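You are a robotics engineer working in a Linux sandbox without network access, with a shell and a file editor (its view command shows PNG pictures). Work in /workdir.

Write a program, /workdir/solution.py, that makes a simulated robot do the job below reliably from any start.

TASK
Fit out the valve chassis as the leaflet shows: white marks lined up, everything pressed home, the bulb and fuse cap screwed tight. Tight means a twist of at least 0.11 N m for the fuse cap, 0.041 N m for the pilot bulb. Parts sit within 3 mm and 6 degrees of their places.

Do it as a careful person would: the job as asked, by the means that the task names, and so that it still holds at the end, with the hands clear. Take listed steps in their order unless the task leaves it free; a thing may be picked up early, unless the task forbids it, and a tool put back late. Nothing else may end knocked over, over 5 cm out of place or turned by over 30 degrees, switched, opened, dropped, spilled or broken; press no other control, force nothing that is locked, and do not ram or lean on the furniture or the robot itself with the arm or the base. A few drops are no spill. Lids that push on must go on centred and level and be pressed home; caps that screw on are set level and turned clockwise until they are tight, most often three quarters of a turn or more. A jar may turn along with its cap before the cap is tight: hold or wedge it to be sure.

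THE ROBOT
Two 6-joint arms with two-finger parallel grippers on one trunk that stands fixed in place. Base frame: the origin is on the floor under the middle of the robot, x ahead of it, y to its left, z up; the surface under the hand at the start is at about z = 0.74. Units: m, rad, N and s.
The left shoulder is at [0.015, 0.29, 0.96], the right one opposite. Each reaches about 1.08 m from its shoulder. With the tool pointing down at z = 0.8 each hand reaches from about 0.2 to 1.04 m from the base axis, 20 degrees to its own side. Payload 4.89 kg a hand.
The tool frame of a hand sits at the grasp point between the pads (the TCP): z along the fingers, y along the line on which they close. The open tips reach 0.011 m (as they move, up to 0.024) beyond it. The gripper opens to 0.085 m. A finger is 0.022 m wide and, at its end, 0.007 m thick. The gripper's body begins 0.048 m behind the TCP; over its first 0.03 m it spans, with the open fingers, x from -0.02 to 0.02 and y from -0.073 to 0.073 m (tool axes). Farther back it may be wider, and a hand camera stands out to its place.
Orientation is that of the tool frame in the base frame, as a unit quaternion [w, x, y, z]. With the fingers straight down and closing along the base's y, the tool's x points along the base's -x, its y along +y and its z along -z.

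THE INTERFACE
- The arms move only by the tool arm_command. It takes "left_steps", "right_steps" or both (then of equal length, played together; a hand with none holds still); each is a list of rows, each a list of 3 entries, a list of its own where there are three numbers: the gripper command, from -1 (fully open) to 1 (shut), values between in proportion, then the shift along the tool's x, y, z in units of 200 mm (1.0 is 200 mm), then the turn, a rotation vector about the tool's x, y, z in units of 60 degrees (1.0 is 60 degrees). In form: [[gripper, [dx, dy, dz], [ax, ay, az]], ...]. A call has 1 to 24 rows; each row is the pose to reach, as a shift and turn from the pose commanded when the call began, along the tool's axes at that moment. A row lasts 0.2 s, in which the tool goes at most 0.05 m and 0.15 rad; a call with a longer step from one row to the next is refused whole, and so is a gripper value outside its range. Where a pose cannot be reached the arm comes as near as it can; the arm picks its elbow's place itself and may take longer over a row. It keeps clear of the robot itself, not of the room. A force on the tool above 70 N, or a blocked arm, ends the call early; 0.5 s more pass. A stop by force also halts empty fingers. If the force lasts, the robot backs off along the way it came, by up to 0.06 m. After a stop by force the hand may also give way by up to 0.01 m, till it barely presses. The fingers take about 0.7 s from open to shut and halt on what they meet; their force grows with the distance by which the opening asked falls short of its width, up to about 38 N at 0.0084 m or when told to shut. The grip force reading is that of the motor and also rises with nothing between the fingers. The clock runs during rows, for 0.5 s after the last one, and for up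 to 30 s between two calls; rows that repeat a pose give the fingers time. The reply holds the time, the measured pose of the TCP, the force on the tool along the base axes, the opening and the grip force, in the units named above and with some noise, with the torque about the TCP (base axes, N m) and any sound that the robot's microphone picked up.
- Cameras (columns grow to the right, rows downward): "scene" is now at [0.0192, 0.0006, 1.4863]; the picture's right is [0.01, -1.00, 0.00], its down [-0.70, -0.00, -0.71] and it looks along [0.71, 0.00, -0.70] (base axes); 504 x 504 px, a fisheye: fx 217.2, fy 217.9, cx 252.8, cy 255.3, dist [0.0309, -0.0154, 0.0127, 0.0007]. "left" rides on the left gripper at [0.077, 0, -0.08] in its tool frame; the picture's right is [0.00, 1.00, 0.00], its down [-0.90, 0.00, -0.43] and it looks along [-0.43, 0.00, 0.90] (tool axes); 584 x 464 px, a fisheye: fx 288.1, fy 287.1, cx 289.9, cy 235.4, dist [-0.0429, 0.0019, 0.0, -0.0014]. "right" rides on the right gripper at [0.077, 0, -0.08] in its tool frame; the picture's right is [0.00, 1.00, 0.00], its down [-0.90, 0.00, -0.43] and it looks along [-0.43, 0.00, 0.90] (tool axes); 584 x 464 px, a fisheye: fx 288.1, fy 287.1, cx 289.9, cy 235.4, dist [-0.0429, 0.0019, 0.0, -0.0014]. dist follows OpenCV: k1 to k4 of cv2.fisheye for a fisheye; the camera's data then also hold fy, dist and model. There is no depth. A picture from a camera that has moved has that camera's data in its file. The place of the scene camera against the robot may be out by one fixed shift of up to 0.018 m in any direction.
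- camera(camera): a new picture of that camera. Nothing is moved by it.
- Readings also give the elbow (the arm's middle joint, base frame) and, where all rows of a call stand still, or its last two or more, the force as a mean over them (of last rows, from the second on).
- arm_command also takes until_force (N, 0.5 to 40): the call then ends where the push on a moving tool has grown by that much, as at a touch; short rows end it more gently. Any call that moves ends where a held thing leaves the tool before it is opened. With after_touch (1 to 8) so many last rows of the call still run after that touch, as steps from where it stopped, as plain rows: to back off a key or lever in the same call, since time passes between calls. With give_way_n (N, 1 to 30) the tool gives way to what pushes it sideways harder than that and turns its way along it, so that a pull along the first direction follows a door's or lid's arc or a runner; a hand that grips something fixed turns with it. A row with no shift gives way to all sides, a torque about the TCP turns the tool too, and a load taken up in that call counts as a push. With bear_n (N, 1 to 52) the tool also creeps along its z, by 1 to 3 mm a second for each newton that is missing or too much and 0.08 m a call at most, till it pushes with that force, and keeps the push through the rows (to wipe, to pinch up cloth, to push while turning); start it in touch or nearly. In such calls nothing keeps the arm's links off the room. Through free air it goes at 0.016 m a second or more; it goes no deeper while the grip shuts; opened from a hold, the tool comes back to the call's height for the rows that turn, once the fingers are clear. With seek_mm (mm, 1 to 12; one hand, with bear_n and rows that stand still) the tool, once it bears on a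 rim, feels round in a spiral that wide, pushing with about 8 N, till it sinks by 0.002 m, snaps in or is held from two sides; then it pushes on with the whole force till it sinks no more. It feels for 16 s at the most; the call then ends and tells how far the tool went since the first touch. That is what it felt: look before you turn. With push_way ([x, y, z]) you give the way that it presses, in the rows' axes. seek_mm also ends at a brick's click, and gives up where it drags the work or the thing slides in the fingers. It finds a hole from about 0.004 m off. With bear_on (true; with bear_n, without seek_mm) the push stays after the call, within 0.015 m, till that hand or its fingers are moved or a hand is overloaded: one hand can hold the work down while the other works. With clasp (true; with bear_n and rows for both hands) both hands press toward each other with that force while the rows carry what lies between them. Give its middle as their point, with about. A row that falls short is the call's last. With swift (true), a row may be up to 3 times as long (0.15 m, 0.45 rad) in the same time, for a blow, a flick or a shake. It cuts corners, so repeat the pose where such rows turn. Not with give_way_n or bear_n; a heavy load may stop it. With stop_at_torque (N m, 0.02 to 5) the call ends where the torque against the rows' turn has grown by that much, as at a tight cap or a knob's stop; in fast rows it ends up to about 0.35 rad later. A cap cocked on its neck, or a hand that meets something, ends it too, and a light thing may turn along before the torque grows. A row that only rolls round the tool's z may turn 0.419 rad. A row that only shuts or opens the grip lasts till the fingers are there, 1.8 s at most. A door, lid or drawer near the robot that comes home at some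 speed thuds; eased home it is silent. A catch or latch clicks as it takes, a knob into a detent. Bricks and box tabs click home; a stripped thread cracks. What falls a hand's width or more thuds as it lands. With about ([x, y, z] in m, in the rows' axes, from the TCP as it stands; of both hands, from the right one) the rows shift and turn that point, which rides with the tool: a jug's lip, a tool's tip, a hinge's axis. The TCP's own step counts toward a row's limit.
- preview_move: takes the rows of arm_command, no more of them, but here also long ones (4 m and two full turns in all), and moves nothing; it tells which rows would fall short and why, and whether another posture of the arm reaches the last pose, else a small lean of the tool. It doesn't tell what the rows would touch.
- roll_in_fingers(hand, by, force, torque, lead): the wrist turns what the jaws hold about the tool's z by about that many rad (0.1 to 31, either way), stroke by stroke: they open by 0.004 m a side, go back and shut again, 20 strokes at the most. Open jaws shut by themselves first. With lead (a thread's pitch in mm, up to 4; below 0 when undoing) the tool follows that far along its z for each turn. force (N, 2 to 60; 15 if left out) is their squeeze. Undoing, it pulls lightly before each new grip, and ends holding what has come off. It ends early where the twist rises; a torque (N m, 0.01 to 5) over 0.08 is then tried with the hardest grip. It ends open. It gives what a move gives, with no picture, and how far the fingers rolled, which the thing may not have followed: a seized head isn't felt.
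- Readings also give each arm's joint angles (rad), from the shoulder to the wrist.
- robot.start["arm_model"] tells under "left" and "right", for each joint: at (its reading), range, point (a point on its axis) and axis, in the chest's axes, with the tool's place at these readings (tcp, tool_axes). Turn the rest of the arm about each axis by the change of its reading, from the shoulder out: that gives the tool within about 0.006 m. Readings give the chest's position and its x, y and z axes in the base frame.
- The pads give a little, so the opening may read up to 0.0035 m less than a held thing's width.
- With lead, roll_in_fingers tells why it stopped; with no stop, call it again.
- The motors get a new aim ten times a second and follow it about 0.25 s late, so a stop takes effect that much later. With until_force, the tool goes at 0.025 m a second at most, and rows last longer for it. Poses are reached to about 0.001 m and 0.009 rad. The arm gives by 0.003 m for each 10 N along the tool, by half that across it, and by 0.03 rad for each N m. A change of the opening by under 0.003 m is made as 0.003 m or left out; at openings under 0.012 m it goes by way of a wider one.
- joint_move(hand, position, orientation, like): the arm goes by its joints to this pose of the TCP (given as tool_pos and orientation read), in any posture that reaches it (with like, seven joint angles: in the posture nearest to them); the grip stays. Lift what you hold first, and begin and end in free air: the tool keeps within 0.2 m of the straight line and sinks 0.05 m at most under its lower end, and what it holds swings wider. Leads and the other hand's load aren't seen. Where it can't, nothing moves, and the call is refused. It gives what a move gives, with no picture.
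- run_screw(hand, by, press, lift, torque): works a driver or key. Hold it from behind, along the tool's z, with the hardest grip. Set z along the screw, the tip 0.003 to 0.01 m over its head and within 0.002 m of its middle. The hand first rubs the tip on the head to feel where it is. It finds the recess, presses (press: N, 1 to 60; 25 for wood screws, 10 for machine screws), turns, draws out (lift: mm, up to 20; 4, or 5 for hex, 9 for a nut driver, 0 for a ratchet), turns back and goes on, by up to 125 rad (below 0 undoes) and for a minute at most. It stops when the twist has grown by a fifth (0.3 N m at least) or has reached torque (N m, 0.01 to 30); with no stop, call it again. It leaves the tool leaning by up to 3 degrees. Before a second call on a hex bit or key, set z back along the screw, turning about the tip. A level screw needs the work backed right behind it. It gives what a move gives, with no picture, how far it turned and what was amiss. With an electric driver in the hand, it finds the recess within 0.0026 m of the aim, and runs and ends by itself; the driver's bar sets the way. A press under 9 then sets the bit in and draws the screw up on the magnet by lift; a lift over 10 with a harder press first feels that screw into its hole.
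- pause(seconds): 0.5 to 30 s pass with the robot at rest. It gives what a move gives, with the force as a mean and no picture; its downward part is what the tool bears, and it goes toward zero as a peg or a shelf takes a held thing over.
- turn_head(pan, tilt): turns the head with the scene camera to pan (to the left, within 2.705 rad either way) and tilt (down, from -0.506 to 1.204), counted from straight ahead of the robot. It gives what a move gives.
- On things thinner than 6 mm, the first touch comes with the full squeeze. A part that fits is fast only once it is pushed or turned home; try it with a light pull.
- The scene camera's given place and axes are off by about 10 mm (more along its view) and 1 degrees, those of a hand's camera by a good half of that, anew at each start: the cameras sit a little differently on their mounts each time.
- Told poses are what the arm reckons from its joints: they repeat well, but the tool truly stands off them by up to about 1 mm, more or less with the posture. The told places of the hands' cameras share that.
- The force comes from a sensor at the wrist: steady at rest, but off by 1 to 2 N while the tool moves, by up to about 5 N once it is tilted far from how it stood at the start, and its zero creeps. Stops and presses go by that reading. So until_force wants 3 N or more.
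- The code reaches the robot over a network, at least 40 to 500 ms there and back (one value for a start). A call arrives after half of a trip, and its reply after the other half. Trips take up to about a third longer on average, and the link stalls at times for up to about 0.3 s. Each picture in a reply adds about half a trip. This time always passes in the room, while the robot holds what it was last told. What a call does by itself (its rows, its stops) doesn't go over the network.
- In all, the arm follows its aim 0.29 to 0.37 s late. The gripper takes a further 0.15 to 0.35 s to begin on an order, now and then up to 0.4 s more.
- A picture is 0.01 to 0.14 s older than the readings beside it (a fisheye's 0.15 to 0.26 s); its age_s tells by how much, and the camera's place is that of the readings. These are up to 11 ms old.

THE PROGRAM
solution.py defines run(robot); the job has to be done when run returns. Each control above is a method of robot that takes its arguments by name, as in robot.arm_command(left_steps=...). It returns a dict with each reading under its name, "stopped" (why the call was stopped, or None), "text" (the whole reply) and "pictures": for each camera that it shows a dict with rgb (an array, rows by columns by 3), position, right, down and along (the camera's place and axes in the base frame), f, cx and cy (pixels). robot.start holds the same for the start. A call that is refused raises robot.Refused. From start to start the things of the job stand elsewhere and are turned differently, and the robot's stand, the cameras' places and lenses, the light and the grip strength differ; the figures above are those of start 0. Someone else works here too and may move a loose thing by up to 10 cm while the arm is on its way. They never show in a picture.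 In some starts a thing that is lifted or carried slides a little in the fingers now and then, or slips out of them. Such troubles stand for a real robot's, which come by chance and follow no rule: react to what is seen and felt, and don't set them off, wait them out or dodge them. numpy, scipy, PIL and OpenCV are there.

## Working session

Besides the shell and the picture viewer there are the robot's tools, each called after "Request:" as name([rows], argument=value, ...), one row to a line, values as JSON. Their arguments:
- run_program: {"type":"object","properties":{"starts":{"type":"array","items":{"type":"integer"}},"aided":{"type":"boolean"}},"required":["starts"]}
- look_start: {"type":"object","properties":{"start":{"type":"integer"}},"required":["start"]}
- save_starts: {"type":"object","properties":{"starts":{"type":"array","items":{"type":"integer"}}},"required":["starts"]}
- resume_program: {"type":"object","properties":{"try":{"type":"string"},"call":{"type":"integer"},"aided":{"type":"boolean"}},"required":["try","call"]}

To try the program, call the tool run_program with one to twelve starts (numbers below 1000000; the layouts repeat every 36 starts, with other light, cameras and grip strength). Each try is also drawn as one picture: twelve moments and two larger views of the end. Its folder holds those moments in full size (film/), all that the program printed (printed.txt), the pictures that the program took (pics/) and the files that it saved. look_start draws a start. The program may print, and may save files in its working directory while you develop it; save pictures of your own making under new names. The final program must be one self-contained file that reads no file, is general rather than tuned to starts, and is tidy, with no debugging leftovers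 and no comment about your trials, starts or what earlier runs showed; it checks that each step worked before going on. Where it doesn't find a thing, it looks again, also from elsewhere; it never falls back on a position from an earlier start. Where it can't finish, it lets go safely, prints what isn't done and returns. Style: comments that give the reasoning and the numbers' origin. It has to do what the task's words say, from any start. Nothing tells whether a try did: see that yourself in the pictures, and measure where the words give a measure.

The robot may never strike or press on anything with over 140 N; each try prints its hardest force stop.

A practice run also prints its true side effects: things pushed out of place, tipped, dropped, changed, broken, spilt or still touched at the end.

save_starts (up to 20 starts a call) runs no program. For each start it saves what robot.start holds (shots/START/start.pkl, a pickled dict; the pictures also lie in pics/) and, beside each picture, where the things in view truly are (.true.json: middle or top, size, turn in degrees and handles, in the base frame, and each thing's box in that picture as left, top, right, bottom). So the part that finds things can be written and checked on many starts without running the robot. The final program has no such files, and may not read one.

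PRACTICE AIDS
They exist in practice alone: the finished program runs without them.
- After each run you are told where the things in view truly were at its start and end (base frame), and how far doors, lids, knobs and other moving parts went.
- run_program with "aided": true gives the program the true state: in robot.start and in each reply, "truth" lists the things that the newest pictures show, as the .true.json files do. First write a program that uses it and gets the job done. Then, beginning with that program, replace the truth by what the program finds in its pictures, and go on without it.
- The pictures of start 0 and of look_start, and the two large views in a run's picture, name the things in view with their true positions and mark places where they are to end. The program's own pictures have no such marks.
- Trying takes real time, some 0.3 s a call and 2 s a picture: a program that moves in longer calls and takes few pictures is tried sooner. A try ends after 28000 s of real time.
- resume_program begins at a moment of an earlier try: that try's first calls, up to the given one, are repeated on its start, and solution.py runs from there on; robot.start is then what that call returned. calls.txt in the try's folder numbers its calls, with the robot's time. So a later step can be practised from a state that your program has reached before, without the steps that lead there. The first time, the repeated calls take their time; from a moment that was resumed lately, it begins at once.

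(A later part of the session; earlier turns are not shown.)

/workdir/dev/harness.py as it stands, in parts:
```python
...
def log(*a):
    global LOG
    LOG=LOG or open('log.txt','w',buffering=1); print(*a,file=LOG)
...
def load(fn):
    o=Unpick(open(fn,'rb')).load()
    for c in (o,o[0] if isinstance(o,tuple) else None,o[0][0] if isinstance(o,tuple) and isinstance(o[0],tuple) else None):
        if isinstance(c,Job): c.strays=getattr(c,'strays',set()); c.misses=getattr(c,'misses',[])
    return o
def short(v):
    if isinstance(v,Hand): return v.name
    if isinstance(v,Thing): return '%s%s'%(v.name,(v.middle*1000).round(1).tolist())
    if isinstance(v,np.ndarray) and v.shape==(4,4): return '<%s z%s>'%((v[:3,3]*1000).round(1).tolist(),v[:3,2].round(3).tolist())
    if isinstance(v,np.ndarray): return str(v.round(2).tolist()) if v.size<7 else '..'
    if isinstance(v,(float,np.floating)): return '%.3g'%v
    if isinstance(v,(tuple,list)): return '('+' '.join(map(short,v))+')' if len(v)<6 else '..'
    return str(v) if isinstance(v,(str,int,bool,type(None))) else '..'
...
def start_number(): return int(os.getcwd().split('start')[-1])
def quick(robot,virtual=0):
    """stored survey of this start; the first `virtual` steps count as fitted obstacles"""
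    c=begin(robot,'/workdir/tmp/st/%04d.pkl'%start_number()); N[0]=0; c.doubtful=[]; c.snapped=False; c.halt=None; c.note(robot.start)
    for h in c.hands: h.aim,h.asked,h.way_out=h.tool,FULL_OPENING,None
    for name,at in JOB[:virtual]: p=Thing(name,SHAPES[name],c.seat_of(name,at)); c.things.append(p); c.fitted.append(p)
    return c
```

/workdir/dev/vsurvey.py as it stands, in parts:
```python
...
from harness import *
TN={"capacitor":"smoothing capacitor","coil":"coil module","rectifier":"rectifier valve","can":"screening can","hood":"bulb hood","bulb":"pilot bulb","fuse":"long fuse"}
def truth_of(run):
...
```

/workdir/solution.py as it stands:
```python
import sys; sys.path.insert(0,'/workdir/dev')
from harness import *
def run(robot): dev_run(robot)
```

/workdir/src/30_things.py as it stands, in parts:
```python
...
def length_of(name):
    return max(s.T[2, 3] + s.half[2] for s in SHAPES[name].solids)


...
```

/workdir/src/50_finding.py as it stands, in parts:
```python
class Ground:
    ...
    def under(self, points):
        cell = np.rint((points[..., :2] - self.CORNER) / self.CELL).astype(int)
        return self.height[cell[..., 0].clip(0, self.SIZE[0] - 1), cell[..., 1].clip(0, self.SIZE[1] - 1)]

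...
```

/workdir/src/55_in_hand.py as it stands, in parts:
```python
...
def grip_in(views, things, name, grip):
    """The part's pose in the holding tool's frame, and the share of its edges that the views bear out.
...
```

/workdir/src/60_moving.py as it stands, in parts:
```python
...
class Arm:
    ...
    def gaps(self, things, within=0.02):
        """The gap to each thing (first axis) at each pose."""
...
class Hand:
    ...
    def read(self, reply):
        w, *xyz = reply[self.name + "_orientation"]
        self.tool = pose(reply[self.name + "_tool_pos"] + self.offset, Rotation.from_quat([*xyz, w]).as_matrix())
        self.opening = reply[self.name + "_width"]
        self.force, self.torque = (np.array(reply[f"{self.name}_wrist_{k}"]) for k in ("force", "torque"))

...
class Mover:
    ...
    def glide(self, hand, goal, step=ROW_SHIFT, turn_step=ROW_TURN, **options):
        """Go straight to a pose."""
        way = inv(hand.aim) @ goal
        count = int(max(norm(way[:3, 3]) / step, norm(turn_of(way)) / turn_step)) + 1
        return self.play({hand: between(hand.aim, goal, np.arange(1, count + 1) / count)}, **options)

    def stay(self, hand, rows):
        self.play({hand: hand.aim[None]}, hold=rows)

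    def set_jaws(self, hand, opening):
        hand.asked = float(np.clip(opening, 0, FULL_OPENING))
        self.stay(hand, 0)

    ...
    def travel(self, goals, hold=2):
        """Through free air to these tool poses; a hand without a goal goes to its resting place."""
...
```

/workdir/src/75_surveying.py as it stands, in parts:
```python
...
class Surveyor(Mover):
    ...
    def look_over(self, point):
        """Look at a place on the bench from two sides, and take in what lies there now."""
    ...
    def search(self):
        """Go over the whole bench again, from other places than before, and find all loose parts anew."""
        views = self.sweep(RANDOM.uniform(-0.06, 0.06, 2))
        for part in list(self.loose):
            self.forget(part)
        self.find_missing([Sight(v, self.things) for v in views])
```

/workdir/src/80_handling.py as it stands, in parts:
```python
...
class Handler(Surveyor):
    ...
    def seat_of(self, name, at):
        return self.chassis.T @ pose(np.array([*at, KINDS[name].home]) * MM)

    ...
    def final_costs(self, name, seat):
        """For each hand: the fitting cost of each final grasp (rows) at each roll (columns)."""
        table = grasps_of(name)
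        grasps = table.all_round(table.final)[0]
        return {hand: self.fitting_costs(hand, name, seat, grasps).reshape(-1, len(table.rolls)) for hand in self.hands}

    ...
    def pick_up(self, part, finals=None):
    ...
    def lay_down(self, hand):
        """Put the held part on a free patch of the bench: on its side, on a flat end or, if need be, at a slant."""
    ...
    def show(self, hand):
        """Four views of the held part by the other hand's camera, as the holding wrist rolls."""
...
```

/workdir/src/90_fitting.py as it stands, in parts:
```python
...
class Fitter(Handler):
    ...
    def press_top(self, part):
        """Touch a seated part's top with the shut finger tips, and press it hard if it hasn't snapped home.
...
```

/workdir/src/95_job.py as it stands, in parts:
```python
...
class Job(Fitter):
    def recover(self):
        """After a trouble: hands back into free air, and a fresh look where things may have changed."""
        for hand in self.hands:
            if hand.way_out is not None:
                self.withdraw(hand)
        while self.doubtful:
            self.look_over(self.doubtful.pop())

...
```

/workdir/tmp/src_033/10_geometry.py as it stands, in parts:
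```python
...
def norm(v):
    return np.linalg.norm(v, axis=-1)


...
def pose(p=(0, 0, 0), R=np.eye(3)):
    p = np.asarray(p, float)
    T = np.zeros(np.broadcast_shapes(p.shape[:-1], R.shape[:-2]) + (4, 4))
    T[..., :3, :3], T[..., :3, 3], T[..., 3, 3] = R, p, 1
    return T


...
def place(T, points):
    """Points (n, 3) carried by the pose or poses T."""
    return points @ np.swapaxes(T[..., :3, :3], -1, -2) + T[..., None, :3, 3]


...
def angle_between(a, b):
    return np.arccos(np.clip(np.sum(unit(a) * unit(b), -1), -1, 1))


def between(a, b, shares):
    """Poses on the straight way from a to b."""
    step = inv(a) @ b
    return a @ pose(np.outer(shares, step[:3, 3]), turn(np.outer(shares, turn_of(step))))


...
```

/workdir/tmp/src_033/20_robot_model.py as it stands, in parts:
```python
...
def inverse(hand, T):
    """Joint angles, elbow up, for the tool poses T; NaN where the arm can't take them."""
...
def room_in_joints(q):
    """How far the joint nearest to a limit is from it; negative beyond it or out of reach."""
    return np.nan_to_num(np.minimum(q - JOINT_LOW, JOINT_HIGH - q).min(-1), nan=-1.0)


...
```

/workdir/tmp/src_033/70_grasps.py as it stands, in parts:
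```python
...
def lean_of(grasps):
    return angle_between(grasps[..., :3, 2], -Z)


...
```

```bash
cd /workdir && sed -n 945,1010p runs/035_start38/log.txt | cut -c1-170; echo; echo "all slips:"; grep -l "left the \(right\|left\) hand" runs/0[2-3]*/log.txt runs/03*/printed.txt | tr '\n' ' '
```

```text
676 t1298.0 5 {'until_force': 6}  r p[782.8, -82.7, 879.5] F[-0.4, -0.2, 0.5] M[0.03, -0.03, 0.02] w32.0 g45
677 t1299.5 3   r p[782.8, -82.6, 879.4] F[-0.1, -0.2, 0.5] M[0.02, -0.01, 0.03] w32.0 g46
# bring_over right -> <[782.5, -82.5, 861.2] z[-0.004, 0.005, -1.0]> cpu 0.4
678 t1300.7 2   r p[782.9, -82.7, 878.3] F[-0.1, 0.1, 0.4] M[-0.01, -0.01, 0.04] w32.0 g46
679 t1303.6 21 {'until_force': 10}  r p[782.9, -82.6, 874.5] F[-0.4, -0.6, 0.8] M[0.07, -0.05, 0.02] w32.0 g46 STOP stopped in row 11 (right hand): the force on the tool 
# foot 53.8
# foot 53.8
680 t1304.8 2   r p[783.9, -81.6, 878.3] F[-0.5, -0.3, -0.6] M[0.04, -0.07, 0.01] w32.0 g46
681 t1308.1 21 {'until_force': 10}  r p[783.2, -82.1, 871.8] F[0.0, 0.0, 0.8] M[-0.02, -0.02, 0.02] w32.0 g46 STOP stopped in row 13 (right hand): the force on the tool c
# foot 51.1
682 t1309.3 2   r p[783.2, -82.2, 871.9] F[-0.9, -3.0, 2.9] M[-0.19, 0.02, 0.03] w32.0 g46
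683 t1310.6 2   r p[783.2, -82.5, 871.9] F[-1.3, -1.9, 6.2] M[-0.08, 0.08, 0.04] w32.0 g46
684 t1311.9 2   r p[783.3, -82.2, 871.9] F[-1.7, -2.7, 8.0] M[-0.19, 0.11, 0.04] w32.0 g46
685 t1313.1 2   r p[783.2, -82.5, 871.5] F[-2.3, -2.1, 11.1] M[-0.09, 0.14, 0.04] w32.0 g46
686 t1314.4 2   r p[783.3, -82.4, 868.3] F[-1.9, -1.3, 8.0] M[-0.08, 0.04, 0.03] w32.0 g46
687 t1315.6 2   r p[783.3, -82.4, 868.3] F[-2.4, -1.4, 9.7] M[-0.06, 0.04, 0.02] w32.0 g46
688 t1316.9 2   r p[783.0, -82.4, 867.9] F[-0.8, -1.6, 12.4] M[-0.04, 0.01, 0.02] w32.0 g46
689 t1318.2 2   r p[783.1, -82.5, 867.9] F[-0.4, -3.0, 0.7] M[-0.17, -0.02, 0.04] w32.0 g46
# push right -> None cpu 0.0
# foot 47.2
# enter right -> None cpu 0.0
# foot 47.2
690 t1319.4 2   r p[783.1, -82.5, 867.9] F[-1.0, -3.4, 2.7] M[-0.11, -0.02, 0.02] w32.0 g45
691 t1320.6 2   r p[783.1, -82.5, 867.9] F[-1.6, -3.3, 6.4] M[-0.18, 0.04, 0.03] w32.0 g46
692 t1321.9 2   r p[783.1, -82.4, 867.9] F[-2.3, -3.8, 8.4] M[-0.14, 0.04, 0.02] w32.0 g45
693 t1323.1 2   r p[783.1, -82.4, 867.8] F[-2.9, -4.0, 11.9] M[-0.18, 0.12, 0.03] w32.0 g46
694 t1324.4 2   r p[783.2, -82.4, 867.8] F[-3.1, -3.9, 14.0] M[-0.22, 0.14, 0.03] w32.0 g46
695 t1325.7 2   r p[782.9, -82.7, 867.5] F[-2.1, -4.1, 16.7] M[-0.26, 0.11, 0.04] w32.0 g46
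696 t1326.9 2   r p[783.1, -82.7, 867.2] F[-3.6, -3.9, 18.9] M[-0.31, 0.21, 0.03] w32.0 g46
697 t1328.2 2   r p[782.9, -82.7, 867.1] F[-2.8, -4.1, 20.6] M[-0.33, 0.14, 0.03] w32.0 g46
698 t1329.5 2   r p[782.7, -82.7, 866.8] F[-2.3, -3.3, 22.5] M[-0.36, 0.19, 0.03] w32.0 g46
699 t1330.7 2   r p[782.6, -82.9, 866.6] F[-2.8, -2.7, 25.9] M[-0.23, 0.21, 0.02] w32.0 g46
700 t1332.0 2   r p[782.8, -82.6, 866.4] F[-3.2, -3.9, 27.7] M[-0.35, 0.25, 0.03] w32.0 g45
701 t1333.2 2   r p[782.9, -82.9, 865.9] F[-1.5, -2.6, 28.8] M[-0.25, 0.08, 0.02] w32.0 g45
702 t1334.5 2   r p[783.1, -82.8, 865.6] F[-1.4, -2.8, 31.1] M[-0.27, 0.13, 0.03] w32.0 g46
703 t1335.8 2   r p[782.8, -82.3, 865.4] F[-1.7, -4.1, 34.4] M[-0.32, 0.12, 0.03] w32.0 g46
704 t1337.0 2   r p[782.8, -82.4, 865.4] F[-0.1, -2.7, 0.2] M[-0.21, -0.06, 0.02] w32.0 g46
# push right -> None cpu 0.0
705 t1338.5 1   r p[783.1, -81.7, 865.4] F[-0.6, 0.6, -0.3] M[-0.07, -0.07, 0.02] w40.9 g0
706 t1339.7 2   r p[783.0, -82.3, 899.9] F[-0.2, 0.4, -0.3] M[-0.04, -0.03, 0.02] w40.9 g0
# put_in right -> None cpu 0.4
707 t1341.5 1   r p[782.8, -81.8, 900.4] F[-0.3, 0.4, -0.6] M[-0.04, -0.04, 0.01] w0.0 g30
708 t1343.0 3   l p[479.8, 499.9, 1020.2] F[-0.3, -0.8, 1.5] M[0.15, -0.05, 0.03] w84.8 g0 r p[783.8, -81.9, 903.5] F[-0.2, 0.2, -0.3] M[-0.05, -0.02, 0.02] w0.0 g30
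709 t1346.8 19 {'until_force': 4}  r p[783.5, -82.0, 885.2] F[0.0, 0.4, 0.9] M[-0.05, 0.0, 0.02] w0.0 g36 STOP stopped in row 16 (right hand): the force on the tool chang
710 t1348.1 2   r p[783.5, -82.0, 885.2] F[-0.2, 0.5, 2.5] M[-0.08, 0.0, 0.02] w0.0 g36
711 t1349.3 2   r p[783.6, -82.0, 885.2] F[-0.7, 0.2, 6.3] M[-0.07, 0.04, 0.02] w0.0 g35
712 t1350.6 2   r p[783.6, -81.9, 885.2] F[-1.4, 0.0, 8.4] M[-0.06, 0.03, 0.01] w0.0 g36
713 t1351.8 2   r p[783.6, -81.8, 885.2] F[-1.9, -0.3, 11.9] M[-0.07, 0.11, 0.01] w0.0 g36
714 t1353.1 2   r p[783.3, -81.6, 885.2] F[-0.5, 0.1, 13.5] M[-0.11, 0.04, 0.03] w0.0 g35
715 t1354.4 2   r p[783.6, -82.0, 885.2] F[-1.6, 0.3, 17.4] M[-0.04, 0.15, 0.02] w0.0 g37
716 t1355.6 2   r p[783.3, -81.6, 885.2] F[-1.0, -0.5, 19.2] M[-0.07, 0.1, 0.02] w0.0 g35
717 t1356.9 2   r p[783.2, -81.9, 885.2] F[-1.4, 0.7, 22.6] M[-0.1, 0.13, 0.02] w0.0 g36
718 t1358.1 2   r p[783.3, -82.1, 885.1] F[-1.4, 0.5, 24.0] M[-0.06, 0.16, 0.02] w0.0 g36
719 t1359.4 2   r p[783.4, -81.6, 885.1] F[-1.9, 0.2, 27.9] M[-0.06, 0.2, 0.02] w0.0 g36
720 t1360.6 2   r p[783.5, -81.8, 885.1] F[-2.0, 0.4, 29.5] M[-0.09, 0.27, 0.03] w0.0 g36
721 t1361.9 2   r p[783.1, -81.9, 885.0] F[-1.8, 0.2, 33.1] M[-0.09, 0.21, 0.01] w0.0 g36
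722 t1363.2 2   r p[783.4, -81.8, 884.9] F[-2.7, 0.1, 35.0] M[-0.05, 0.3, 0.02] w0.0 g35
723 t1364.4 2   r p[783.5, -81.9, 881.4] F[-2.4, 0.4, 3.4] M[-0.09, 0.06, 0.02] w0.0 g36 STOP stopped in row 2 (right hand): the force on the tool passed its limit at 70 
724 t1365.7 2   r p[783.7, -81.9, 881.4] F[-2.2, 0.4, 3.2] M[-0.07, 0.06, 0.03] w0.0 g36 ['stops so far: 1, the hardest at 70 N']
# push right -> None cpu 0.0
725 t1367.0 2   r p[783.8, -82.0, 902.5] F[0.0, 0.4, -0.3] M[-0.05, 0.01, 0.01] w0.0 g30 ['stops so far: 1, the hardest at 70 N']
# press_top coil[783.0, -82.4, 819.0] -> 0.0444 cpu 0.2
## FIT can (-124, 0) t 1367.0 N 725
# plan_pick can[677.8, -478.2, 758.8] -> (1.21 right <[-12.9, 0.0, 42.0] z[1.0, -0.0, -0.0]> 0.056) cpu 0.2
# plan_pick can[781.7, -232.8, 773.8] -> (1.26 right <[-3.5, 0.0, 81.7] z[0.174, -0.0, -0.985]> 0.056) cpu 0.3
# plan_pick can[640.7, -331.6, 766.2] -> (1.21 right <[-12.5, 0.0, 38.7] z[0.966, -0.0, 0.259]> 0.056) cpu 0.3

all slips:
runs/021_start7/log.txt runs/023_start11/log.txt runs/024_start7/log.txt runs/034_start51/log.txt runs/034_start55/log.txt runs/035_start43/log.txt runs/033_start36/printed.txt runs/034_start51/printed.txt runs/034_start55/printed.txt runs/035_start43/printed.txt 
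```

```bash
cd /workdir && python3 - <<'E'
import glob,re
for f in sorted(glob.glob('runs/0[23]*/log.txt')):
    L=open(f).read().split('\n')
    for i,l in enumerate(L):
        if l.startswith('!!') and re.search(r'left the (right|left) hand',l):
            print('=====',f,l)
            j=i
            seg=[x for x in L[max(i-14,0):i] if x[:1].isdigit() or x.startswith(('# pick_up','# hand_over'))][-7:]
            for s in seg: print('   ',re.sub(r' [FM]\[[^\]]*\]','',s)[:230])
            for s in L[i:i+14]:
                if s.startswith('# found'): print('   ',s[:200]); break
E
ls runs/035_start43 | head; grep -n "left the tool" runs/033_start36/calls.txt | head -3
```

```text
===== runs/024_start7/log.txt !! coil: the coil left the left hand
    538 t1069.0 1   l p[918.5, 333.8, 810.7] w50.4 g0
    539 t1071.5 4 {'until_force': 6}  l p[918.1, 333.2, 770.6] w50.4 g0
    540 t1073.9 1   l p[918.1, 333.3, 770.7] w32.0 g50
    541 t1075.2 2   l p[918.2, 333.2, 782.8] w32.0 g50
    542 t1076.6 3   l p[918.2, 333.2, 839.9] w18.0 g1 STOP stopped in row 3 (left hand): the held thing left the tool; the commanded pose is now the measured one
    543 t1078.9 0 {'seconds': 1.5}  l p[918.3, 333.2, 840.3] w0.0 g41 r p[480.0, -500.5, 1019.5] w0.0 g34
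    # pick_up TROUBLE the coil left the left hand
    # found coil[929.1, 333.1, 756.2]
===== runs/034_start51/log.txt !! small knob: the small knob left the right hand
    1339 t2585.2 3   r p[647.0, -531.7, 839.8] w24.9 g42
    # pick_up small knob[646.6, -531.2, 748.6] -> right cpu 0.6
    1340 t2591.1 19   l p[723.6, -92.6, 924.8] w85.1 g0 r p[643.1, -386.8, 844.1] w24.9 g42
    1341 t2593.5 8   l p[601.0, -323.7, 853.0] w85.1 g0 r p[663.3, -362.0, 869.7] w20.5 g2 ['heard: thud']
    1342 camera left
    1343 t2594.5 5   r p[663.4, -362.0, 869.8] w0.0 g34 STOP stopped in row 1 (right hand): the held thing left the tool; the commanded pose is now the measured one ['heard: thud, thud']
    1344 t2596.7 0 {'seconds': 1.5}  l p[601.2, -323.5, 853.1] w85.1 g0 r p[663.3, -361.9, 869.8] w0.0 g34
===== runs/034_start55/log.txt !! output valve: the output valve left the left hand
    277 t551.0 1   l p[955.9, 58.4, 772.2] w32.4 g0
    278 t552.8 1   l p[955.9, 58.4, 772.2] w29.2 g0
    279 t554.2 1   l p[955.9, 58.4, 772.3] w28.0 g51
    280 t555.5 2   l p[955.8, 58.6, 783.8] w28.0 g51
    281 t556.8 3   l p[956.2, 59.3, 842.2] w0.0 g37 STOP stopped in row 3 (left hand): the held thing left the tool; the commanded pose is now the measured one
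    282 t559.0 0 {'seconds': 1.5}  l p[956.1, 59.1, 842.1] w0.0 g38 r p[480.1, -499.8, 1019.9] w0.0 g41
    # pick_up TROUBLE the output valve left the left hand
    # found output valve[962.2, 65.9, 755.8]
===== runs/034_start55/log.txt !! coil: the coil left the left hand
    750 t1492.7 1   l p[723.3, 456.8, 770.1] w35.6 g0
    751 t1494.5 1   l p[723.3, 456.8, 770.1] w32.8 g0
    752 t1496.0 1   l p[723.3, 456.7, 770.2] w32.0 g51
    753 t1497.5 3   l p[723.3, 456.8, 781.5] w32.0 g51
    754 t1498.9 3   l p[723.3, 456.7, 839.4] w0.0 g41 STOP stopped in row 3 (left hand): the held thing left the tool; the commanded pose is now the measured one
    755 t1501.1 0 {'seconds': 1.5}  l p[723.2, 456.8, 839.7] w0.0 g41 r p[479.5, -500.9, 1020.0] w84.8 g0
    # pick_up TROUBLE the coil left the left hand
    # found coil[715.1, 463.4, 756.2]
===== runs/035_start43/log.txt !! small knob: the small knob left the right hand
    1148 t2352.9 3   r p[866.3, -205.6, 841.5] w24.7 g35
    # pick_up small knob[866.9, -204.9, 749.0] -> right cpu 1.3
    1149 t2359.7 24   l p[653.2, 133.2, 889.5] w84.7 g0 r p[584.9, 127.5, 883.6] w24.7 g34
    1150 t2360.8 1   l p[653.3, 133.5, 889.6] w84.7 g0 r p[585.1, 127.4, 883.8] w24.7 g34
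    1151 camera left
    1152 t2362.6 5   r p[585.1, 127.5, 883.7] w3.0 g2 STOP stopped in row 4 (right hand): the held thing left the tool; the commanded pose is now the measured one ['heard: thud']
    1153 t2364.8 0 {'seconds': 1.5}  l p[653.1, 133.8, 889.5] w84.7 g0 r p[585.0, 127.5, 883.7] w0.0 g29 ['heard: thud, thud']
    # found small knob[756.6, 12.0, 806.7]
calls.txt
film
film.png
log.txt
pics
printed.txt
rec
solution.py
```

```bash
cd /workdir && ls -l --time-style=full-iso runs/035_start*/log.txt runs/035_start43/solution.py | awk '{print $7,$9}'; cat runs/033_start36/printed.txt
export OMP_NUM_THREADS=1 OPENBLAS_NUM_THREADS=1; cat > tmp/t.py <<'E'
import sys,glob; sys.path.insert(0,'/workdir/dev')
from harness import *
for k in (0,2,3,6,7,11,15):
    c=load('tmp/st/%04d.pkl'%k); b=c.things[0]; P=place(b.T,b.shape.solids[0].half*CORNERS[1::2])-c.chassis.T[:3,3]
    print(k,'chassis',short(c.chassis.T[:2,3]),'bench',P[:,:2].round(2).tolist(),[(t.name,(t.T[:2,3]-c.chassis.T[:2,3]).round(2).tolist()) for t in c.things if t.name in('leaflet','rack','board')])
for f in sorted(glob.glob('runs/035_start4[23]/rec/*grip_in.pkl'))[::3]:
    a,k,s=load(f); views,things,name,grip=a; T=views[0].holder; b=things[0]; ch=things[1]
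    p=place(T@grip,Z[None]*length_of(name)/2)[0]; q=place(inv(b.T),p[None])[0]
    print(name,'h%.0f'%((p[2]-BENCH_TOP)/MM),'edge %.0f'%((b.shape.solids[0].half[:2]-np.abs(q[:2])).min()/MM),'rel',short(p[:2]-ch.T[:2,3]),'tilt %.0f'%(angle_between(T[:3,2],-Z)/DEG))
E
python3 tmp/t.py
```

```text
22:38:35.425706841 runs/035_start38/log.txt
22:35:57.150482174 runs/035_start42/log.txt
22:41:56.602471169 runs/035_start43/log.txt
21:39:38.181408836 runs/035_start43/solution.py
22:42:31.830088759 runs/035_start47/log.txt
22:34:07.823788440 runs/035_start51/log.txt
22:35:34.468522896 runs/035_start53/log.txt
capacitor: the capacitor left the right hand
output valve: the output valve has moved in the jaws
output valve: the output valve has moved in the jaws
output valve: the output valve has moved in the jaws
coil: the coil stopped +3.8 mm from its seat's rim
coil: the coil left the right hand
0 chassis [0.78, -0.07] bench [[0.42, -0.68], [-0.24, -0.68], [0.42, 0.68], [-0.24, 0.68]] [('leaflet', [0.22, -0.06]), ('rack', [-0.01, 0.31]), ('board', [-0.01, -0.31])]
2 chassis [0.78, -0.02] bench [[0.42, -0.68], [-0.23, -0.68], [0.42, 0.68], [-0.23, 0.68]] [('leaflet', [0.26, -0.02]), ('rack', [-0.01, 0.31]), ('board', [-0.01, -0.31])]
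3 chassis [0.68, 0.02] bench [[-0.18, -0.68], [-0.18, 0.69], [0.52, -0.68], [0.52, 0.69]] [('leaflet', [0.26, -0.01]), ('rack', [0.04, 0.32]), ('board', [0.01, -0.3])]
6 chassis [0.75, -0.01] bench [[0.46, -0.7], [-0.2, -0.7], [0.46, 0.67], [-0.2, 0.67]] [('leaflet', [0.24, -0.13]), ('rack', [0.02, 0.3]), ('board', [0.02, -0.33])]
7 chassis [0.73, -0.12] bench [[0.47, -0.69], [-0.24, -0.69], [0.47, 0.68], [-0.24, 0.68]] [('leaflet', [0.25, 0.02]), ('rack', [-0.01, 0.31]), ('board', [0.02, -0.29])]
11 chassis [0.63, 0.03] bench [[-0.23, -0.68], [-0.24, 0.68], [0.49, -0.68], [0.49, 0.68]] [('leaflet', [0.24, 0.08]), ('rack', [-0.01, 0.31]), ('board', [-0.01, -0.31])]
15 chassis [0.73, -0.07] bench [[0.47, -0.68], [-0.24, -0.68], [0.47, 0.68], [-0.24, 0.68]] [('leaflet', [0.21, 0.06]), ('rack', [-0.01, 0.31]), ('board', [-0.01, -0.31])]
rectifier h119 edge 157 rel [-0.04, -0.19] tilt 66
capacitor h137 edge 97 rel [-0.1, -0.28] tilt 71
output valve h167 edge 158 rel [-0.04, -0.28] tilt 72
output valve h131 edge 186 rel [-0.01, -0.3] tilt 70
small valve h114 edge 105 rel [-0.09, 0.02] tilt 54
small valve h110 edge 176 rel [-0.02, 0.22] tilt 63
coil h115 edge 195 rel [-0.0, 0.27] tilt 71
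can h135 edge 124 rel [-0.07, 0.24] tilt 71
can h181 edge 145 rel [-0.05, 0.2] tilt 68
bulb h141 edge 124 rel [-0.07, 0.2] tilt 53
hood h182 edge 114 rel [-0.08, 0.24] tilt 68
fuse cap h115 edge 102 rel [-0.1, -0.24] tilt 69
small knob h148 edge 115 rel [-0.08, 0.27] tilt 66
rectifier h117 edge 202 rel [-0.03, -0.21] tilt 72
rectifier h143 edge 146 rel [-0.09, -0.24] tilt 66
output valve h135 edge 118 rel [-0.12, -0.13] tilt 73
output valve h174 edge 112 rel [-0.12, -0.26] tilt 75
small valve h108 edge 136 rel [-0.1, -0.13] tilt 65
small valve h135 edge 172 rel [-0.06, -0.21] tilt 69
coil h118 edge 137 rel [-0.1, 0.25] tilt 71
can h110 edge 111 rel [-0.13, 0.1] tilt 61
can h144 edge 88 rel [-0.15, -0.24] tilt 64
bulb h118 edge 90 rel [-0.15, 0.27] tilt 60
hood h118 edge 116 rel [-0.12, 0.26] tilt 56
small knob h135 edge 118 rel [-0.12, 0.17] tilt 56
```

```bash
cd /workdir && export OMP_NUM_THREADS=1 OPENBLAS_NUM_THREADS=1; cat > tmp/t2.py <<'E'
import sys,glob,re; sys.path.insert(0,'/workdir/dev')
from harness import *
for run in sorted(glob.glob('runs/03[45]_*')):
    L=open(run+'/log.txt').read().split('\n'); o=[]; n=0; fresh=False
    for l in L:
        if l[:1].isdigit(): n=int(l.split()[0])
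        if l.startswith('# pick_up') and 'TROUBLE' not in l: fresh=True
        if l.startswith('# located') : loc=l
        if l.startswith('# grip_in'):
            if fresh and ('knob' in l or 'fuse ' in l and 'cap' not in l):
                a,k,s=load('%s/rec/%04d_grip_in.pkl'%(run,n)); g0=a[3]
                m=re.search(r'<(\[[^\]]*\]) z(\[[^\]]*\])',l); p,z=eval(m[1]),eval(m[2])
                o.append('%s z%+.0f lean%.0f d%s a%.1f'%(a[2][:5],eval(re.search(r'z(\[[^\]]*\])',loc)[1])[2],lean_of(inv(g0))/DEG,(np.array(p)-g0[:3,3]/MM).round(1).tolist(),angle_between(np.array(z),g0[:3,2])/DEG))
            fresh=False
    print(run[5:],' | '.join(o))
E
python3 tmp/t2.py
```

```text
034_start38 
034_start41 fuse z+1 lean0 d[0.1, -0.0, -15.3] a0.3 | small z+1 lean0 d[0.1, 0.1, -0.1] a0.1 | small z+1 lean0 d[-0.7, 0.1, -0.4] a0.1 | tunin z+1 lean0 d[0.5, 0.1, 0.2] a0.2
034_start42 fuse z+1 lean0 d[-0.0, -0.1, 1.2] a0.3 | small z+1 lean0 d[0.2, 0.0, 0.7] a0.1 | small z+1 lean0 d[-0.4, -0.0, 0.5] a0.1 | tunin z+1 lean0 d[-0.4, -0.0, 0.5] a0.2
034_start51 fuse z+1 lean0 d[-0.2, -0.1, -0.9] a0.1 | small z+1 lean0 d[0.1, 0.1, -0.6] a0.1
034_start53 fuse z+1 lean0 d[0.1, -0.1, 0.4] a0.1 | small z+1 lean0 d[-0.1, 0.0, 1.0] a0.1 | small z+1 lean0 d[0.2, -0.1, 0.2] a0.2 | tunin z+1 lean0 d[-0.2, -0.1, 1.0] a0.6
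034_start55 fuse z+1 lean0 d[1.7, 0.0, -0.0] a0.6 | small z+1 lean0 d[-0.1, 0.0, 0.9] a0.1 | small z+1 lean0 d[-0.2, -0.1, 0.5] a0.3 | tunin z+1 lean0 d[-0.4, -0.2, 0.3] a0.0
035_start38 fuse z+1 lean0 d[0.6, 0.1, 0.4] a0.5 | small z+1 lean0 d[0.1, 0.1, 0.1] a0.2 | small z+1 lean0 d[0.2, 0.1, 1.0] a0.1 | tunin z+1 lean0 d[-1.5, -0.1, 1.6] a3.2
035_start42 fuse z+1 lean0 d[0.2, 0.4, 0.4] a0.2 | small z+1 lean0 d[0.2, 0.1, 1.1] a0.1 | small z+1 lean30 d[-0.9, 0.1, -0.2] a0.2 | tunin z+1 lean0 d[-0.2, 0.0, 0.8] a0.1
035_start43 fuse z+1 lean0 d[0.0, -0.3, -0.1] a0.4 | small z+1 lean0 d[-0.1, -0.1, 0.3] a0.1
035_start47 fuse z+1 lean0 d[0.1, -0.0, 0.5] a0.3 | small z+1 lean0 d[1.6, -0.2, -6.1] a0.7 | small z+1 lean30 d[-0.9, 0.3, 4.4] a3.4 | tunin z+1 lean0 d[0.1, -0.2, 0.3] a0.2
035_start51 fuse z+1 lean0 d[-0.1, 0.2, -1.0] a0.5 | small z+1 lean0 d[0.2, -0.1, -0.8] a0.0 | small z+1 lean0 d[-0.0, -0.2, -1.0] a0.5 | tunin z+1 lean0 d[-0.1, 0.1, -0.4] a0.2
035_start53 fuse z+1 lean0 d[-0.1, -0.5, 1.0] a0.6 | small z+1 lean0 d[0.2, -0.1, 1.1] a0.2 | small z+1 lean0 d[0.1, 0.1, 0.6] a0.2 | tunin z+1 lean0 d[-0.1, -0.1, 0.9] a0.2
```

```bash
cd /workdir && python3 dev/vlog.py 034_start41 | grep -a "^fuse "; python3 dev/vlog.py 035_start47 | grep -a "kn\|coil\|cap"; cat > solution.py <<'E'
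import sys; sys.path.insert(0,'/workdir/dev')
from harness import *
TRUE={'rectifier':'rectifier valve','capacitor':'smoothing capacitor','coil':'coil module','can':'screening can','bulb':'pilot bulb','fuse':'long fuse','hood':'bulb hood'}
class There(Exception): pass
def run(robot):
    """where does a part end up that is let go at the measuring place, or lower down?"""
    c=quick(robot); k=start_number(); parts=sorted(c.loose,key=lambda p:[n for n,_ in JOB].index(p.name))
    for i,(name,at) in enumerate(JOB):
        try:
            c.doubtful=[]; c.recover()
            part=min((p for p in c.loose if p.name==name),key=lambda p:norm(p.middle-parts[i].middle))
            if norm(part.middle-parts[i].middle)>0.03: continue
            hand=c.pick_up(part,c.final_costs(name,c.seat_of(name,at)))
            look=c.look
            def stop(h): raise There
            c.look=stop
            try: c.show(hand)
            except There: pass
            c.look=look
            if (i+k)%2:
                for d in np.arange(0.12,0,-0.01):
                    T=pose(-Z*d)@hand.aim
                    if hand.at(between(hand.aim,T,np.linspace(0,1,5))).gaps(c.things).min()>0.012 and room_in_joints(inverse(hand.name,T))>0: c.glide(hand,T,step=0.02,hold=2,until_force=GUARD); break
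            held,hand.part=hand.part,None; held.T=hand.tool@hand.grip; p=held.middle
            c.set_jaws(hand,hand.opening+0.02); c.stay(hand,15); c.travel({})
            r=robot.camera(camera='scene'); old=[q.middle for q in c.loose if q.name==name]
            new=[np.array(x['centre']) for x in r['truth'] if x['name']==TRUE.get(name,name)]
            new=[q for q in new if all(norm(q-o)>0.015 for o in old)]
            c.strays.add(name); before=list(c.loose); c.look_over(new[0] if new and new[0][2]>0.7 else p)
            found=[q for q in c.loose if q not in before and q.name==name]
            log('DROP',name,'h%.0f'%((p[2]-BENCH_TOP)/MM),'at',short(p[:2]),'ground %.0f'%((c.ground.under(p)-BENCH_TOP)/MM),'axis',short(held.T[:3,2]),'true',[short(q-[*p[:2],BENCH_TOP]) for q in new],'found',[short(q.middle-[*p[:2],BENCH_TOP]) for q in found])
        except Exception as e: log('FAILED',name,repr(e)); c.look=Job.look.__get__(c)
        for h in c.hands:
            if h.part:
                try: c.lay_down(h)
                except Exception as e: log('FAILED',repr(e)); return
E
```

```text
fuse N1041 R g.65 >L g.67 >R g.71 c.76 39.7 39.7 39.7 x-0.0 
fuse cap N1163 R g.66 h0.8 c.70 61.2 61.2 56.5 56.5 rrrrrrTTx-0.3 
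capacitor N107 !the capacitor isn't where! !no capacitor was known to! L g.66 c.88 46.1 46.1 46.1 [snap] x0.6 
coil N473 L g.34 !the coil can't be made out! g.35 !the coil can't be made out! g.46 >R g.38 !the coil can't be made out! g.58 c.81 56.0 56.0 55.8 55.8 56.0 56.0 56.0 56.0 56.1 56.1 56.1 56.1 56.0 56.0 55.7 55.7 56.0 56.0 56.1 56.1 55.8 55.8 56.0 56.0 55.7 55.7 !the coil didn't find its w! R g.50 >L g.66 c.83 49.0 49.0 49.0 [snap] x-0.2 
coil N635 L g.44 >R g.70 c.80 46.5 46.5 46.5 [snap] x-0.1 
fuse cap N1071 !from close by, the fuse ca! R g.57 h1.0 c.63 61.1 61.1 61.1 61.1 61.0 61.0 60.5 60.5 60.4 60.4 61.2 61.2 60.8 60.8 60.9 60.9 61.0 61.0 61.0 61.0 61.2 61.2 61.0 61.0 61.2 61.2 61.1 61.1 !the fuse cap didn't find i! g.54 h0.8 c.62 60.4 60.4 56.0 56.0 rrrrrrTTx-0.7 
small kno N1181 R g.38 !the small knob can't be ma! g.42 h1.4 c.78 52.2 52.1 55.9 51.7 53.3 52.7 52.7 52.0 53.1 48.8 48.8 [snap] x-0.3 
small kno N1275 R g.71 h-0.1 >L g.55 >R g.47 c.80 54.9 47.9 47.9 [snap] x-0.5 
tuning kn N1355 R g.82 h0.0 c.64 54.1 47.3 47.3 [snap] x-0.2 
```

Request:
run_program(starts=[0,7,12,15], aided=true)

```text
start 0: the program ran to its end; ended at 726 s after 318 calls; force stops 0; side effects: wj rectifier on the floor; wj smoother on the floor; wj screen on the floor; picture: runs/036_start0/film.png
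truly, at the start (base frame, m): valve chassis middle [0.783, -0.07, 0.787], turned -90.0 degrees; long fuse middle [0.707, -0.318, 0.76], turned -90.0 degrees; rectifier valve middle [0.944, 0.36, 0.758], turned 177.0 degrees; smoothing capacitor middle [0.656, 0.335, 0.755], turned 133.0 degrees; output valve middle [0.624, 0.24, 0.755], turned 124.0 degrees; output valve middle [0.926, -0.069, 0.755], turned 142.0 degrees; small valve middle [0.761, 0.385, 0.754], turned -72.0 degrees; small valve middle [0.623, 0.14, 0.754], turned -70.0 degrees; small valve middle [0.617, 0.042, 0.754], turned 48.0 degrees; coil module middle [0.925, 0.229, 0.756], turned 70.0 degrees; coil module middle [0.932, 0.096, 0.756], turned 123.0 degrees; screening can middle [0.644, -0.154, 0.759], turned -68.0 degrees; screening can middle [0.65, -0.355, 0.759], turned 72.0 degrees; screening can middle [0.709, -0.439, 0.775], turned -14.0 degrees; pilot bulb middle [0.756, -0.265, 0.746], turned -2.0 degrees; fuse cap middle [0.926, -0.123, 0.75], turned -156.0 degrees
truly, at the end (base frame, m): valve chassis middle [0.783, -0.07, 0.787], turned -90.0 degrees; rectifier valve middle [-0.081, -0.566, 0.018], turned -78.0 degrees; smoothing capacitor middle [0.829, -0.53, 0.016], turned -52.0 degrees; output valve middle [0.643, -0.402, 0.756], turned -33.0 degrees; output valve middle [0.169, 0.056, 0.061], turned 43.0 degrees; small valve middle [0.647, -0.221, 0.754], turned -125.0 degrees; small valve middle [0.638, -0.266, 0.754], turned 114.0 degrees; small valve middle [0.709, -0.263, 0.754], turned -60.0 degrees; coil module middle [0.627, -0.365, 0.778], turned -108.0 degrees; coil module middle [0.634, -0.3, 0.77], turned 120.0 degrees; screening can middle [0.591, 0.115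, 0.759], turned 31.0 degrees; screening can middle [-0.008, -0.554, 0.019], turned 29.0 degrees; screening can middle [0.683, -0.3, 0.778], turned 159.0 degrees; pilot bulb middle [0.756, -0.274, 0.746], turned -90.0 degrees; fuse cap middle [0.612, 0.208, 0.749], turned -62.0 degrees; bulb hood middle [0.708, 0.178, 0.77], turned -63.0 degrees

start 7: the program ran to its end; ended at 819 s after 357 calls; force stops 0; side effects: wj smoother on the floor; wj small on the floor; wj rectifier broken; picture: runs/036_start7/film.png
truly, at the start (base frame, m): valve chassis middle [0.733, -0.12, 0.787], turned -90.0 degrees; long fuse middle [0.693, -0.343, 0.76], turned -96.0 degrees; rectifier valve middle [0.889, -0.027, 0.758], turned 149.0 degrees; smoothing capacitor middle [0.94, 0.259, 0.756], turned -97.0 degrees; output valve middle [0.859, 0.157, 0.755], turned -49.0 degrees; output valve middle [0.579, 0.197, 0.755], turned -128.0 degrees; small valve middle [0.711, 0.374, 0.754], turned 130.0 degrees; small valve middle [0.647, 0.322, 0.754], turned 86.0 degrees; small valve middle [0.574, -0.083, 0.754], turned 167.0 degrees; coil module middle [0.918, 0.332, 0.756], turned 25.0 degrees; coil module middle [0.582, 0.109, 0.756], turned -139.0 degrees; screening can middle [0.752, -0.466, 0.775], turned 29.0 degrees; screening can middle [0.881, -0.396, 0.758], turned 149.0 degrees; screening can middle [0.924, -0.492, 0.759], turned 180.0 degrees; pilot bulb middle [0.56, -0.34, 0.746], turned -93.0 degrees; fuse cap middle [0.586, -0.468, 0.75], turned 96.0 degrees
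truly, at the end (base frame, m): valve chassis middle [0.733, -0.12, 0.787], turned -90.0 degrees; long fuse middle [0.676, 0.183, 0.763], turned 18.0 degrees; rectifier valve middle [7.163, 10.094, -59.998], turned 97.0 degrees; smoothing capacitor middle [0.622, -0.187, 0.016], turned 61.0 degrees; output valve middle [0.528, -0.182, 0.756], turned 87.0 degrees; output valve middle [0.698, 0.066, 0.755], turned -88.0 degrees; small valve middle [0.513, 0.162, 0.754], turned -69.0 degrees; small valve middle [0.617, -0.175, 0.754], turned 5.0 degrees; small valve middle [0.648, 0.164, 0.014], turned 134.0 degrees; coil module middle [0.728, -0.394, 0.772], turned 136.0 degrees; coil module middle [0.63, -0.44, 0.756], turned -3.0 degrees; screening can middle [0.526, 0.073, 0.759], turned 148.0 degrees; screening can middle [0.513, -0.442, 0.758], turned -129.0 degrees; screening can middle [0.568, -0.053, 0.758], turned -2.0 degrees; pilot bulb middle [0.627, 0.003, 0.746], turned -2.0 degrees; fuse cap middle [0.623, -0.299, 0.749], turned 6.0 degrees

start 12: the program ran to its end; ended at 745 s after 321 calls; force stops 0; side effects: wj small on the floor; wj screen on the floor; picture: runs/036_start12/film.png
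truly, at the start (base frame, m): valve chassis middle [0.683, -0.02, 0.787], turned -90.0 degrees; long fuse middle [0.608, -0.273, 0.76], turned -90.0 degrees; rectifier valve middle [0.807, 0.274, 0.76], turned 50.0 degrees; smoothing capacitor middle [0.546, 0.211, 0.76], turned -174.0 degrees; output valve middle [0.547, 0.406, 0.755], turned -90.0 degrees; output valve middle [0.857, 0.416, 0.755], turned 5.0 degrees; small valve middle [0.929, 0.299, 0.754], turned 73.0 degrees; small valve middle [0.505, 0.303, 0.754], turned -173.0 degrees; small valve middle [0.774, 0.496, 0.754], turned 83.0 degrees; coil module middle [0.515, 0.041, 0.756], turned -124.0 degrees; coil module middle [0.847, 0.169, 0.756], turned -116.0 degrees; screening can middle [0.813, -0.388, 0.759], turned 107.0 degrees; screening can middle [0.515, -0.286, 0.759], turned -93.0 degrees; screening can middle [0.537, -0.201, 0.759], turned 174.0 degrees; pilot bulb middle [0.851, -0.223, 0.746], turned 6.0 degrees; fuse cap middle [0.511, -0.382, 0.75], turned 80.0 degrees
truly, at the end (base frame, m): valve chassis middle [0.683, -0.02, 0.787], turned -90.0 degrees; long fuse middle [0.588, 0.128, 0.783], turned -36.0 degrees; rectifier valve middle [0.539, -0.396, 0.759], turned 168.0 degrees; smoothing capacitor middle [0.548, -0.276, 0.758], turned 106.0 degrees; output valve middle [0.578, -0.221, 0.755], turned 135.0 degrees; output valve middle [0.655, -0.456, 0.756], turned -78.0 degrees; small valve middle [0.648, -0.331, 0.77], turned 60.0 degrees; small valve middle [0.713, -0.204, 0.754], turned -91.0 degrees; coil module middle [0.601, -0.237, 0.772], turned 90.0 degrees; coil module middle [0.558, 0.144, 0.756], turned 36.0 degrees; screening can middle [0.257, 0.054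, 0.019], turned 19.0 degrees; screening can middle [0.539, -0.112, 0.759], turned 124.0 degrees; screening can middle [0.527, -0.17, 0.759], turned 103.0 degrees; fuse cap middle [0.024, -0.2, 0.055], turned -103.0 degrees; bulb hood middle [0.75, -0.494, 0.75], turned 146.0 degrees; small knob middle [0.659, -0.501, 0.749], turned 149.0 degrees

start 15: the program ran to its end; ended at 842 s after 408 calls; force stops 0; side effects: wj screen on the floor; wj fuse cap on the floor; wj knob on the floor; picture: runs/036_start15/film.png
truly, at the start (base frame, m): valve chassis middle [0.733, -0.07, 0.787], turned -90.0 degrees; long fuse middle [0.657, -0.318, 0.76], turned -90.0 degrees; rectifier valve middle [0.593, 0.109, 0.758], turned -80.0 degrees; smoothing capacitor middle [0.584, 0.305, 0.756], turned -83.0 degrees; output valve middle [0.731, 0.418, 0.755], turned -2.0 degrees; output valve middle [0.881, -0.116, 0.755], turned -38.0 degrees; small valve middle [0.902, 0.34, 0.754], turned -125.0 degrees; small valve middle [0.642, 0.388, 0.754], turned 118.0 degrees; small valve middle [0.587, 0.205, 0.754], turned -179.0 degrees; coil module middle [0.569, -0.039, 0.756], turned -78.0 degrees; coil module middle [0.87, 0.136, 0.756], turned -41.0 degrees; screening can middle [0.876, -0.318, 0.759], turned -76.0 degrees; screening can middle [0.741, -0.523, 0.759], turned 23.0 degrees; screening can middle [0.597, -0.422, 0.767], turned -133.0 degrees; pilot bulb middle [0.589, -0.231, 0.746], turned 50.0 degrees; fuse cap middle [0.558, -0.372, 0.75], turned 131.0 degrees
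truly, at the end (base frame, m): valve chassis middle [0.733, -0.07, 0.787], turned -90.0 degrees; long fuse middle [0.558, 0.233, 0.743], turned -70.0 degrees; rectifier valve middle [0.603, -0.082, 0.759], turned 11.0 degrees; smoothing capacitor middle [0.688, -0.282, 0.77], turned -21.0 degrees; output valve middle [0.621, 0.114, 0.756], turned -60.0 degrees; output valve middle [0.96, 0.244, 0.755], turned 144.0 degrees; small valve middle [0.745, -0.266, 0.776], turned 78.0 degrees; small valve middle [0.612, -0.012, 0.754], turned 18.0 degrees; small valve middle [0.57, -0.41, 0.754], turned -9.0 degrees; coil module middle [0.697, 0.193, 0.776], turned 92.0 degrees; coil module middle [0.633, -0.267, 0.756], turned 129.0 degrees; screening can middle [0.823, 0.236, 0.019], turned 134.0 degrees; screening can middle [0.534, -0.077, 0.781], turned -111.0 degrees; screening can middle [0.724, -0.29, 0.786], turned 166.0 degrees; pilot bulb middle [0.651, -0.254, 0.778], turned 89.0 degrees; fuse cap middle [0.233, 0.6, 0.009], turned 170.0 degrees
```

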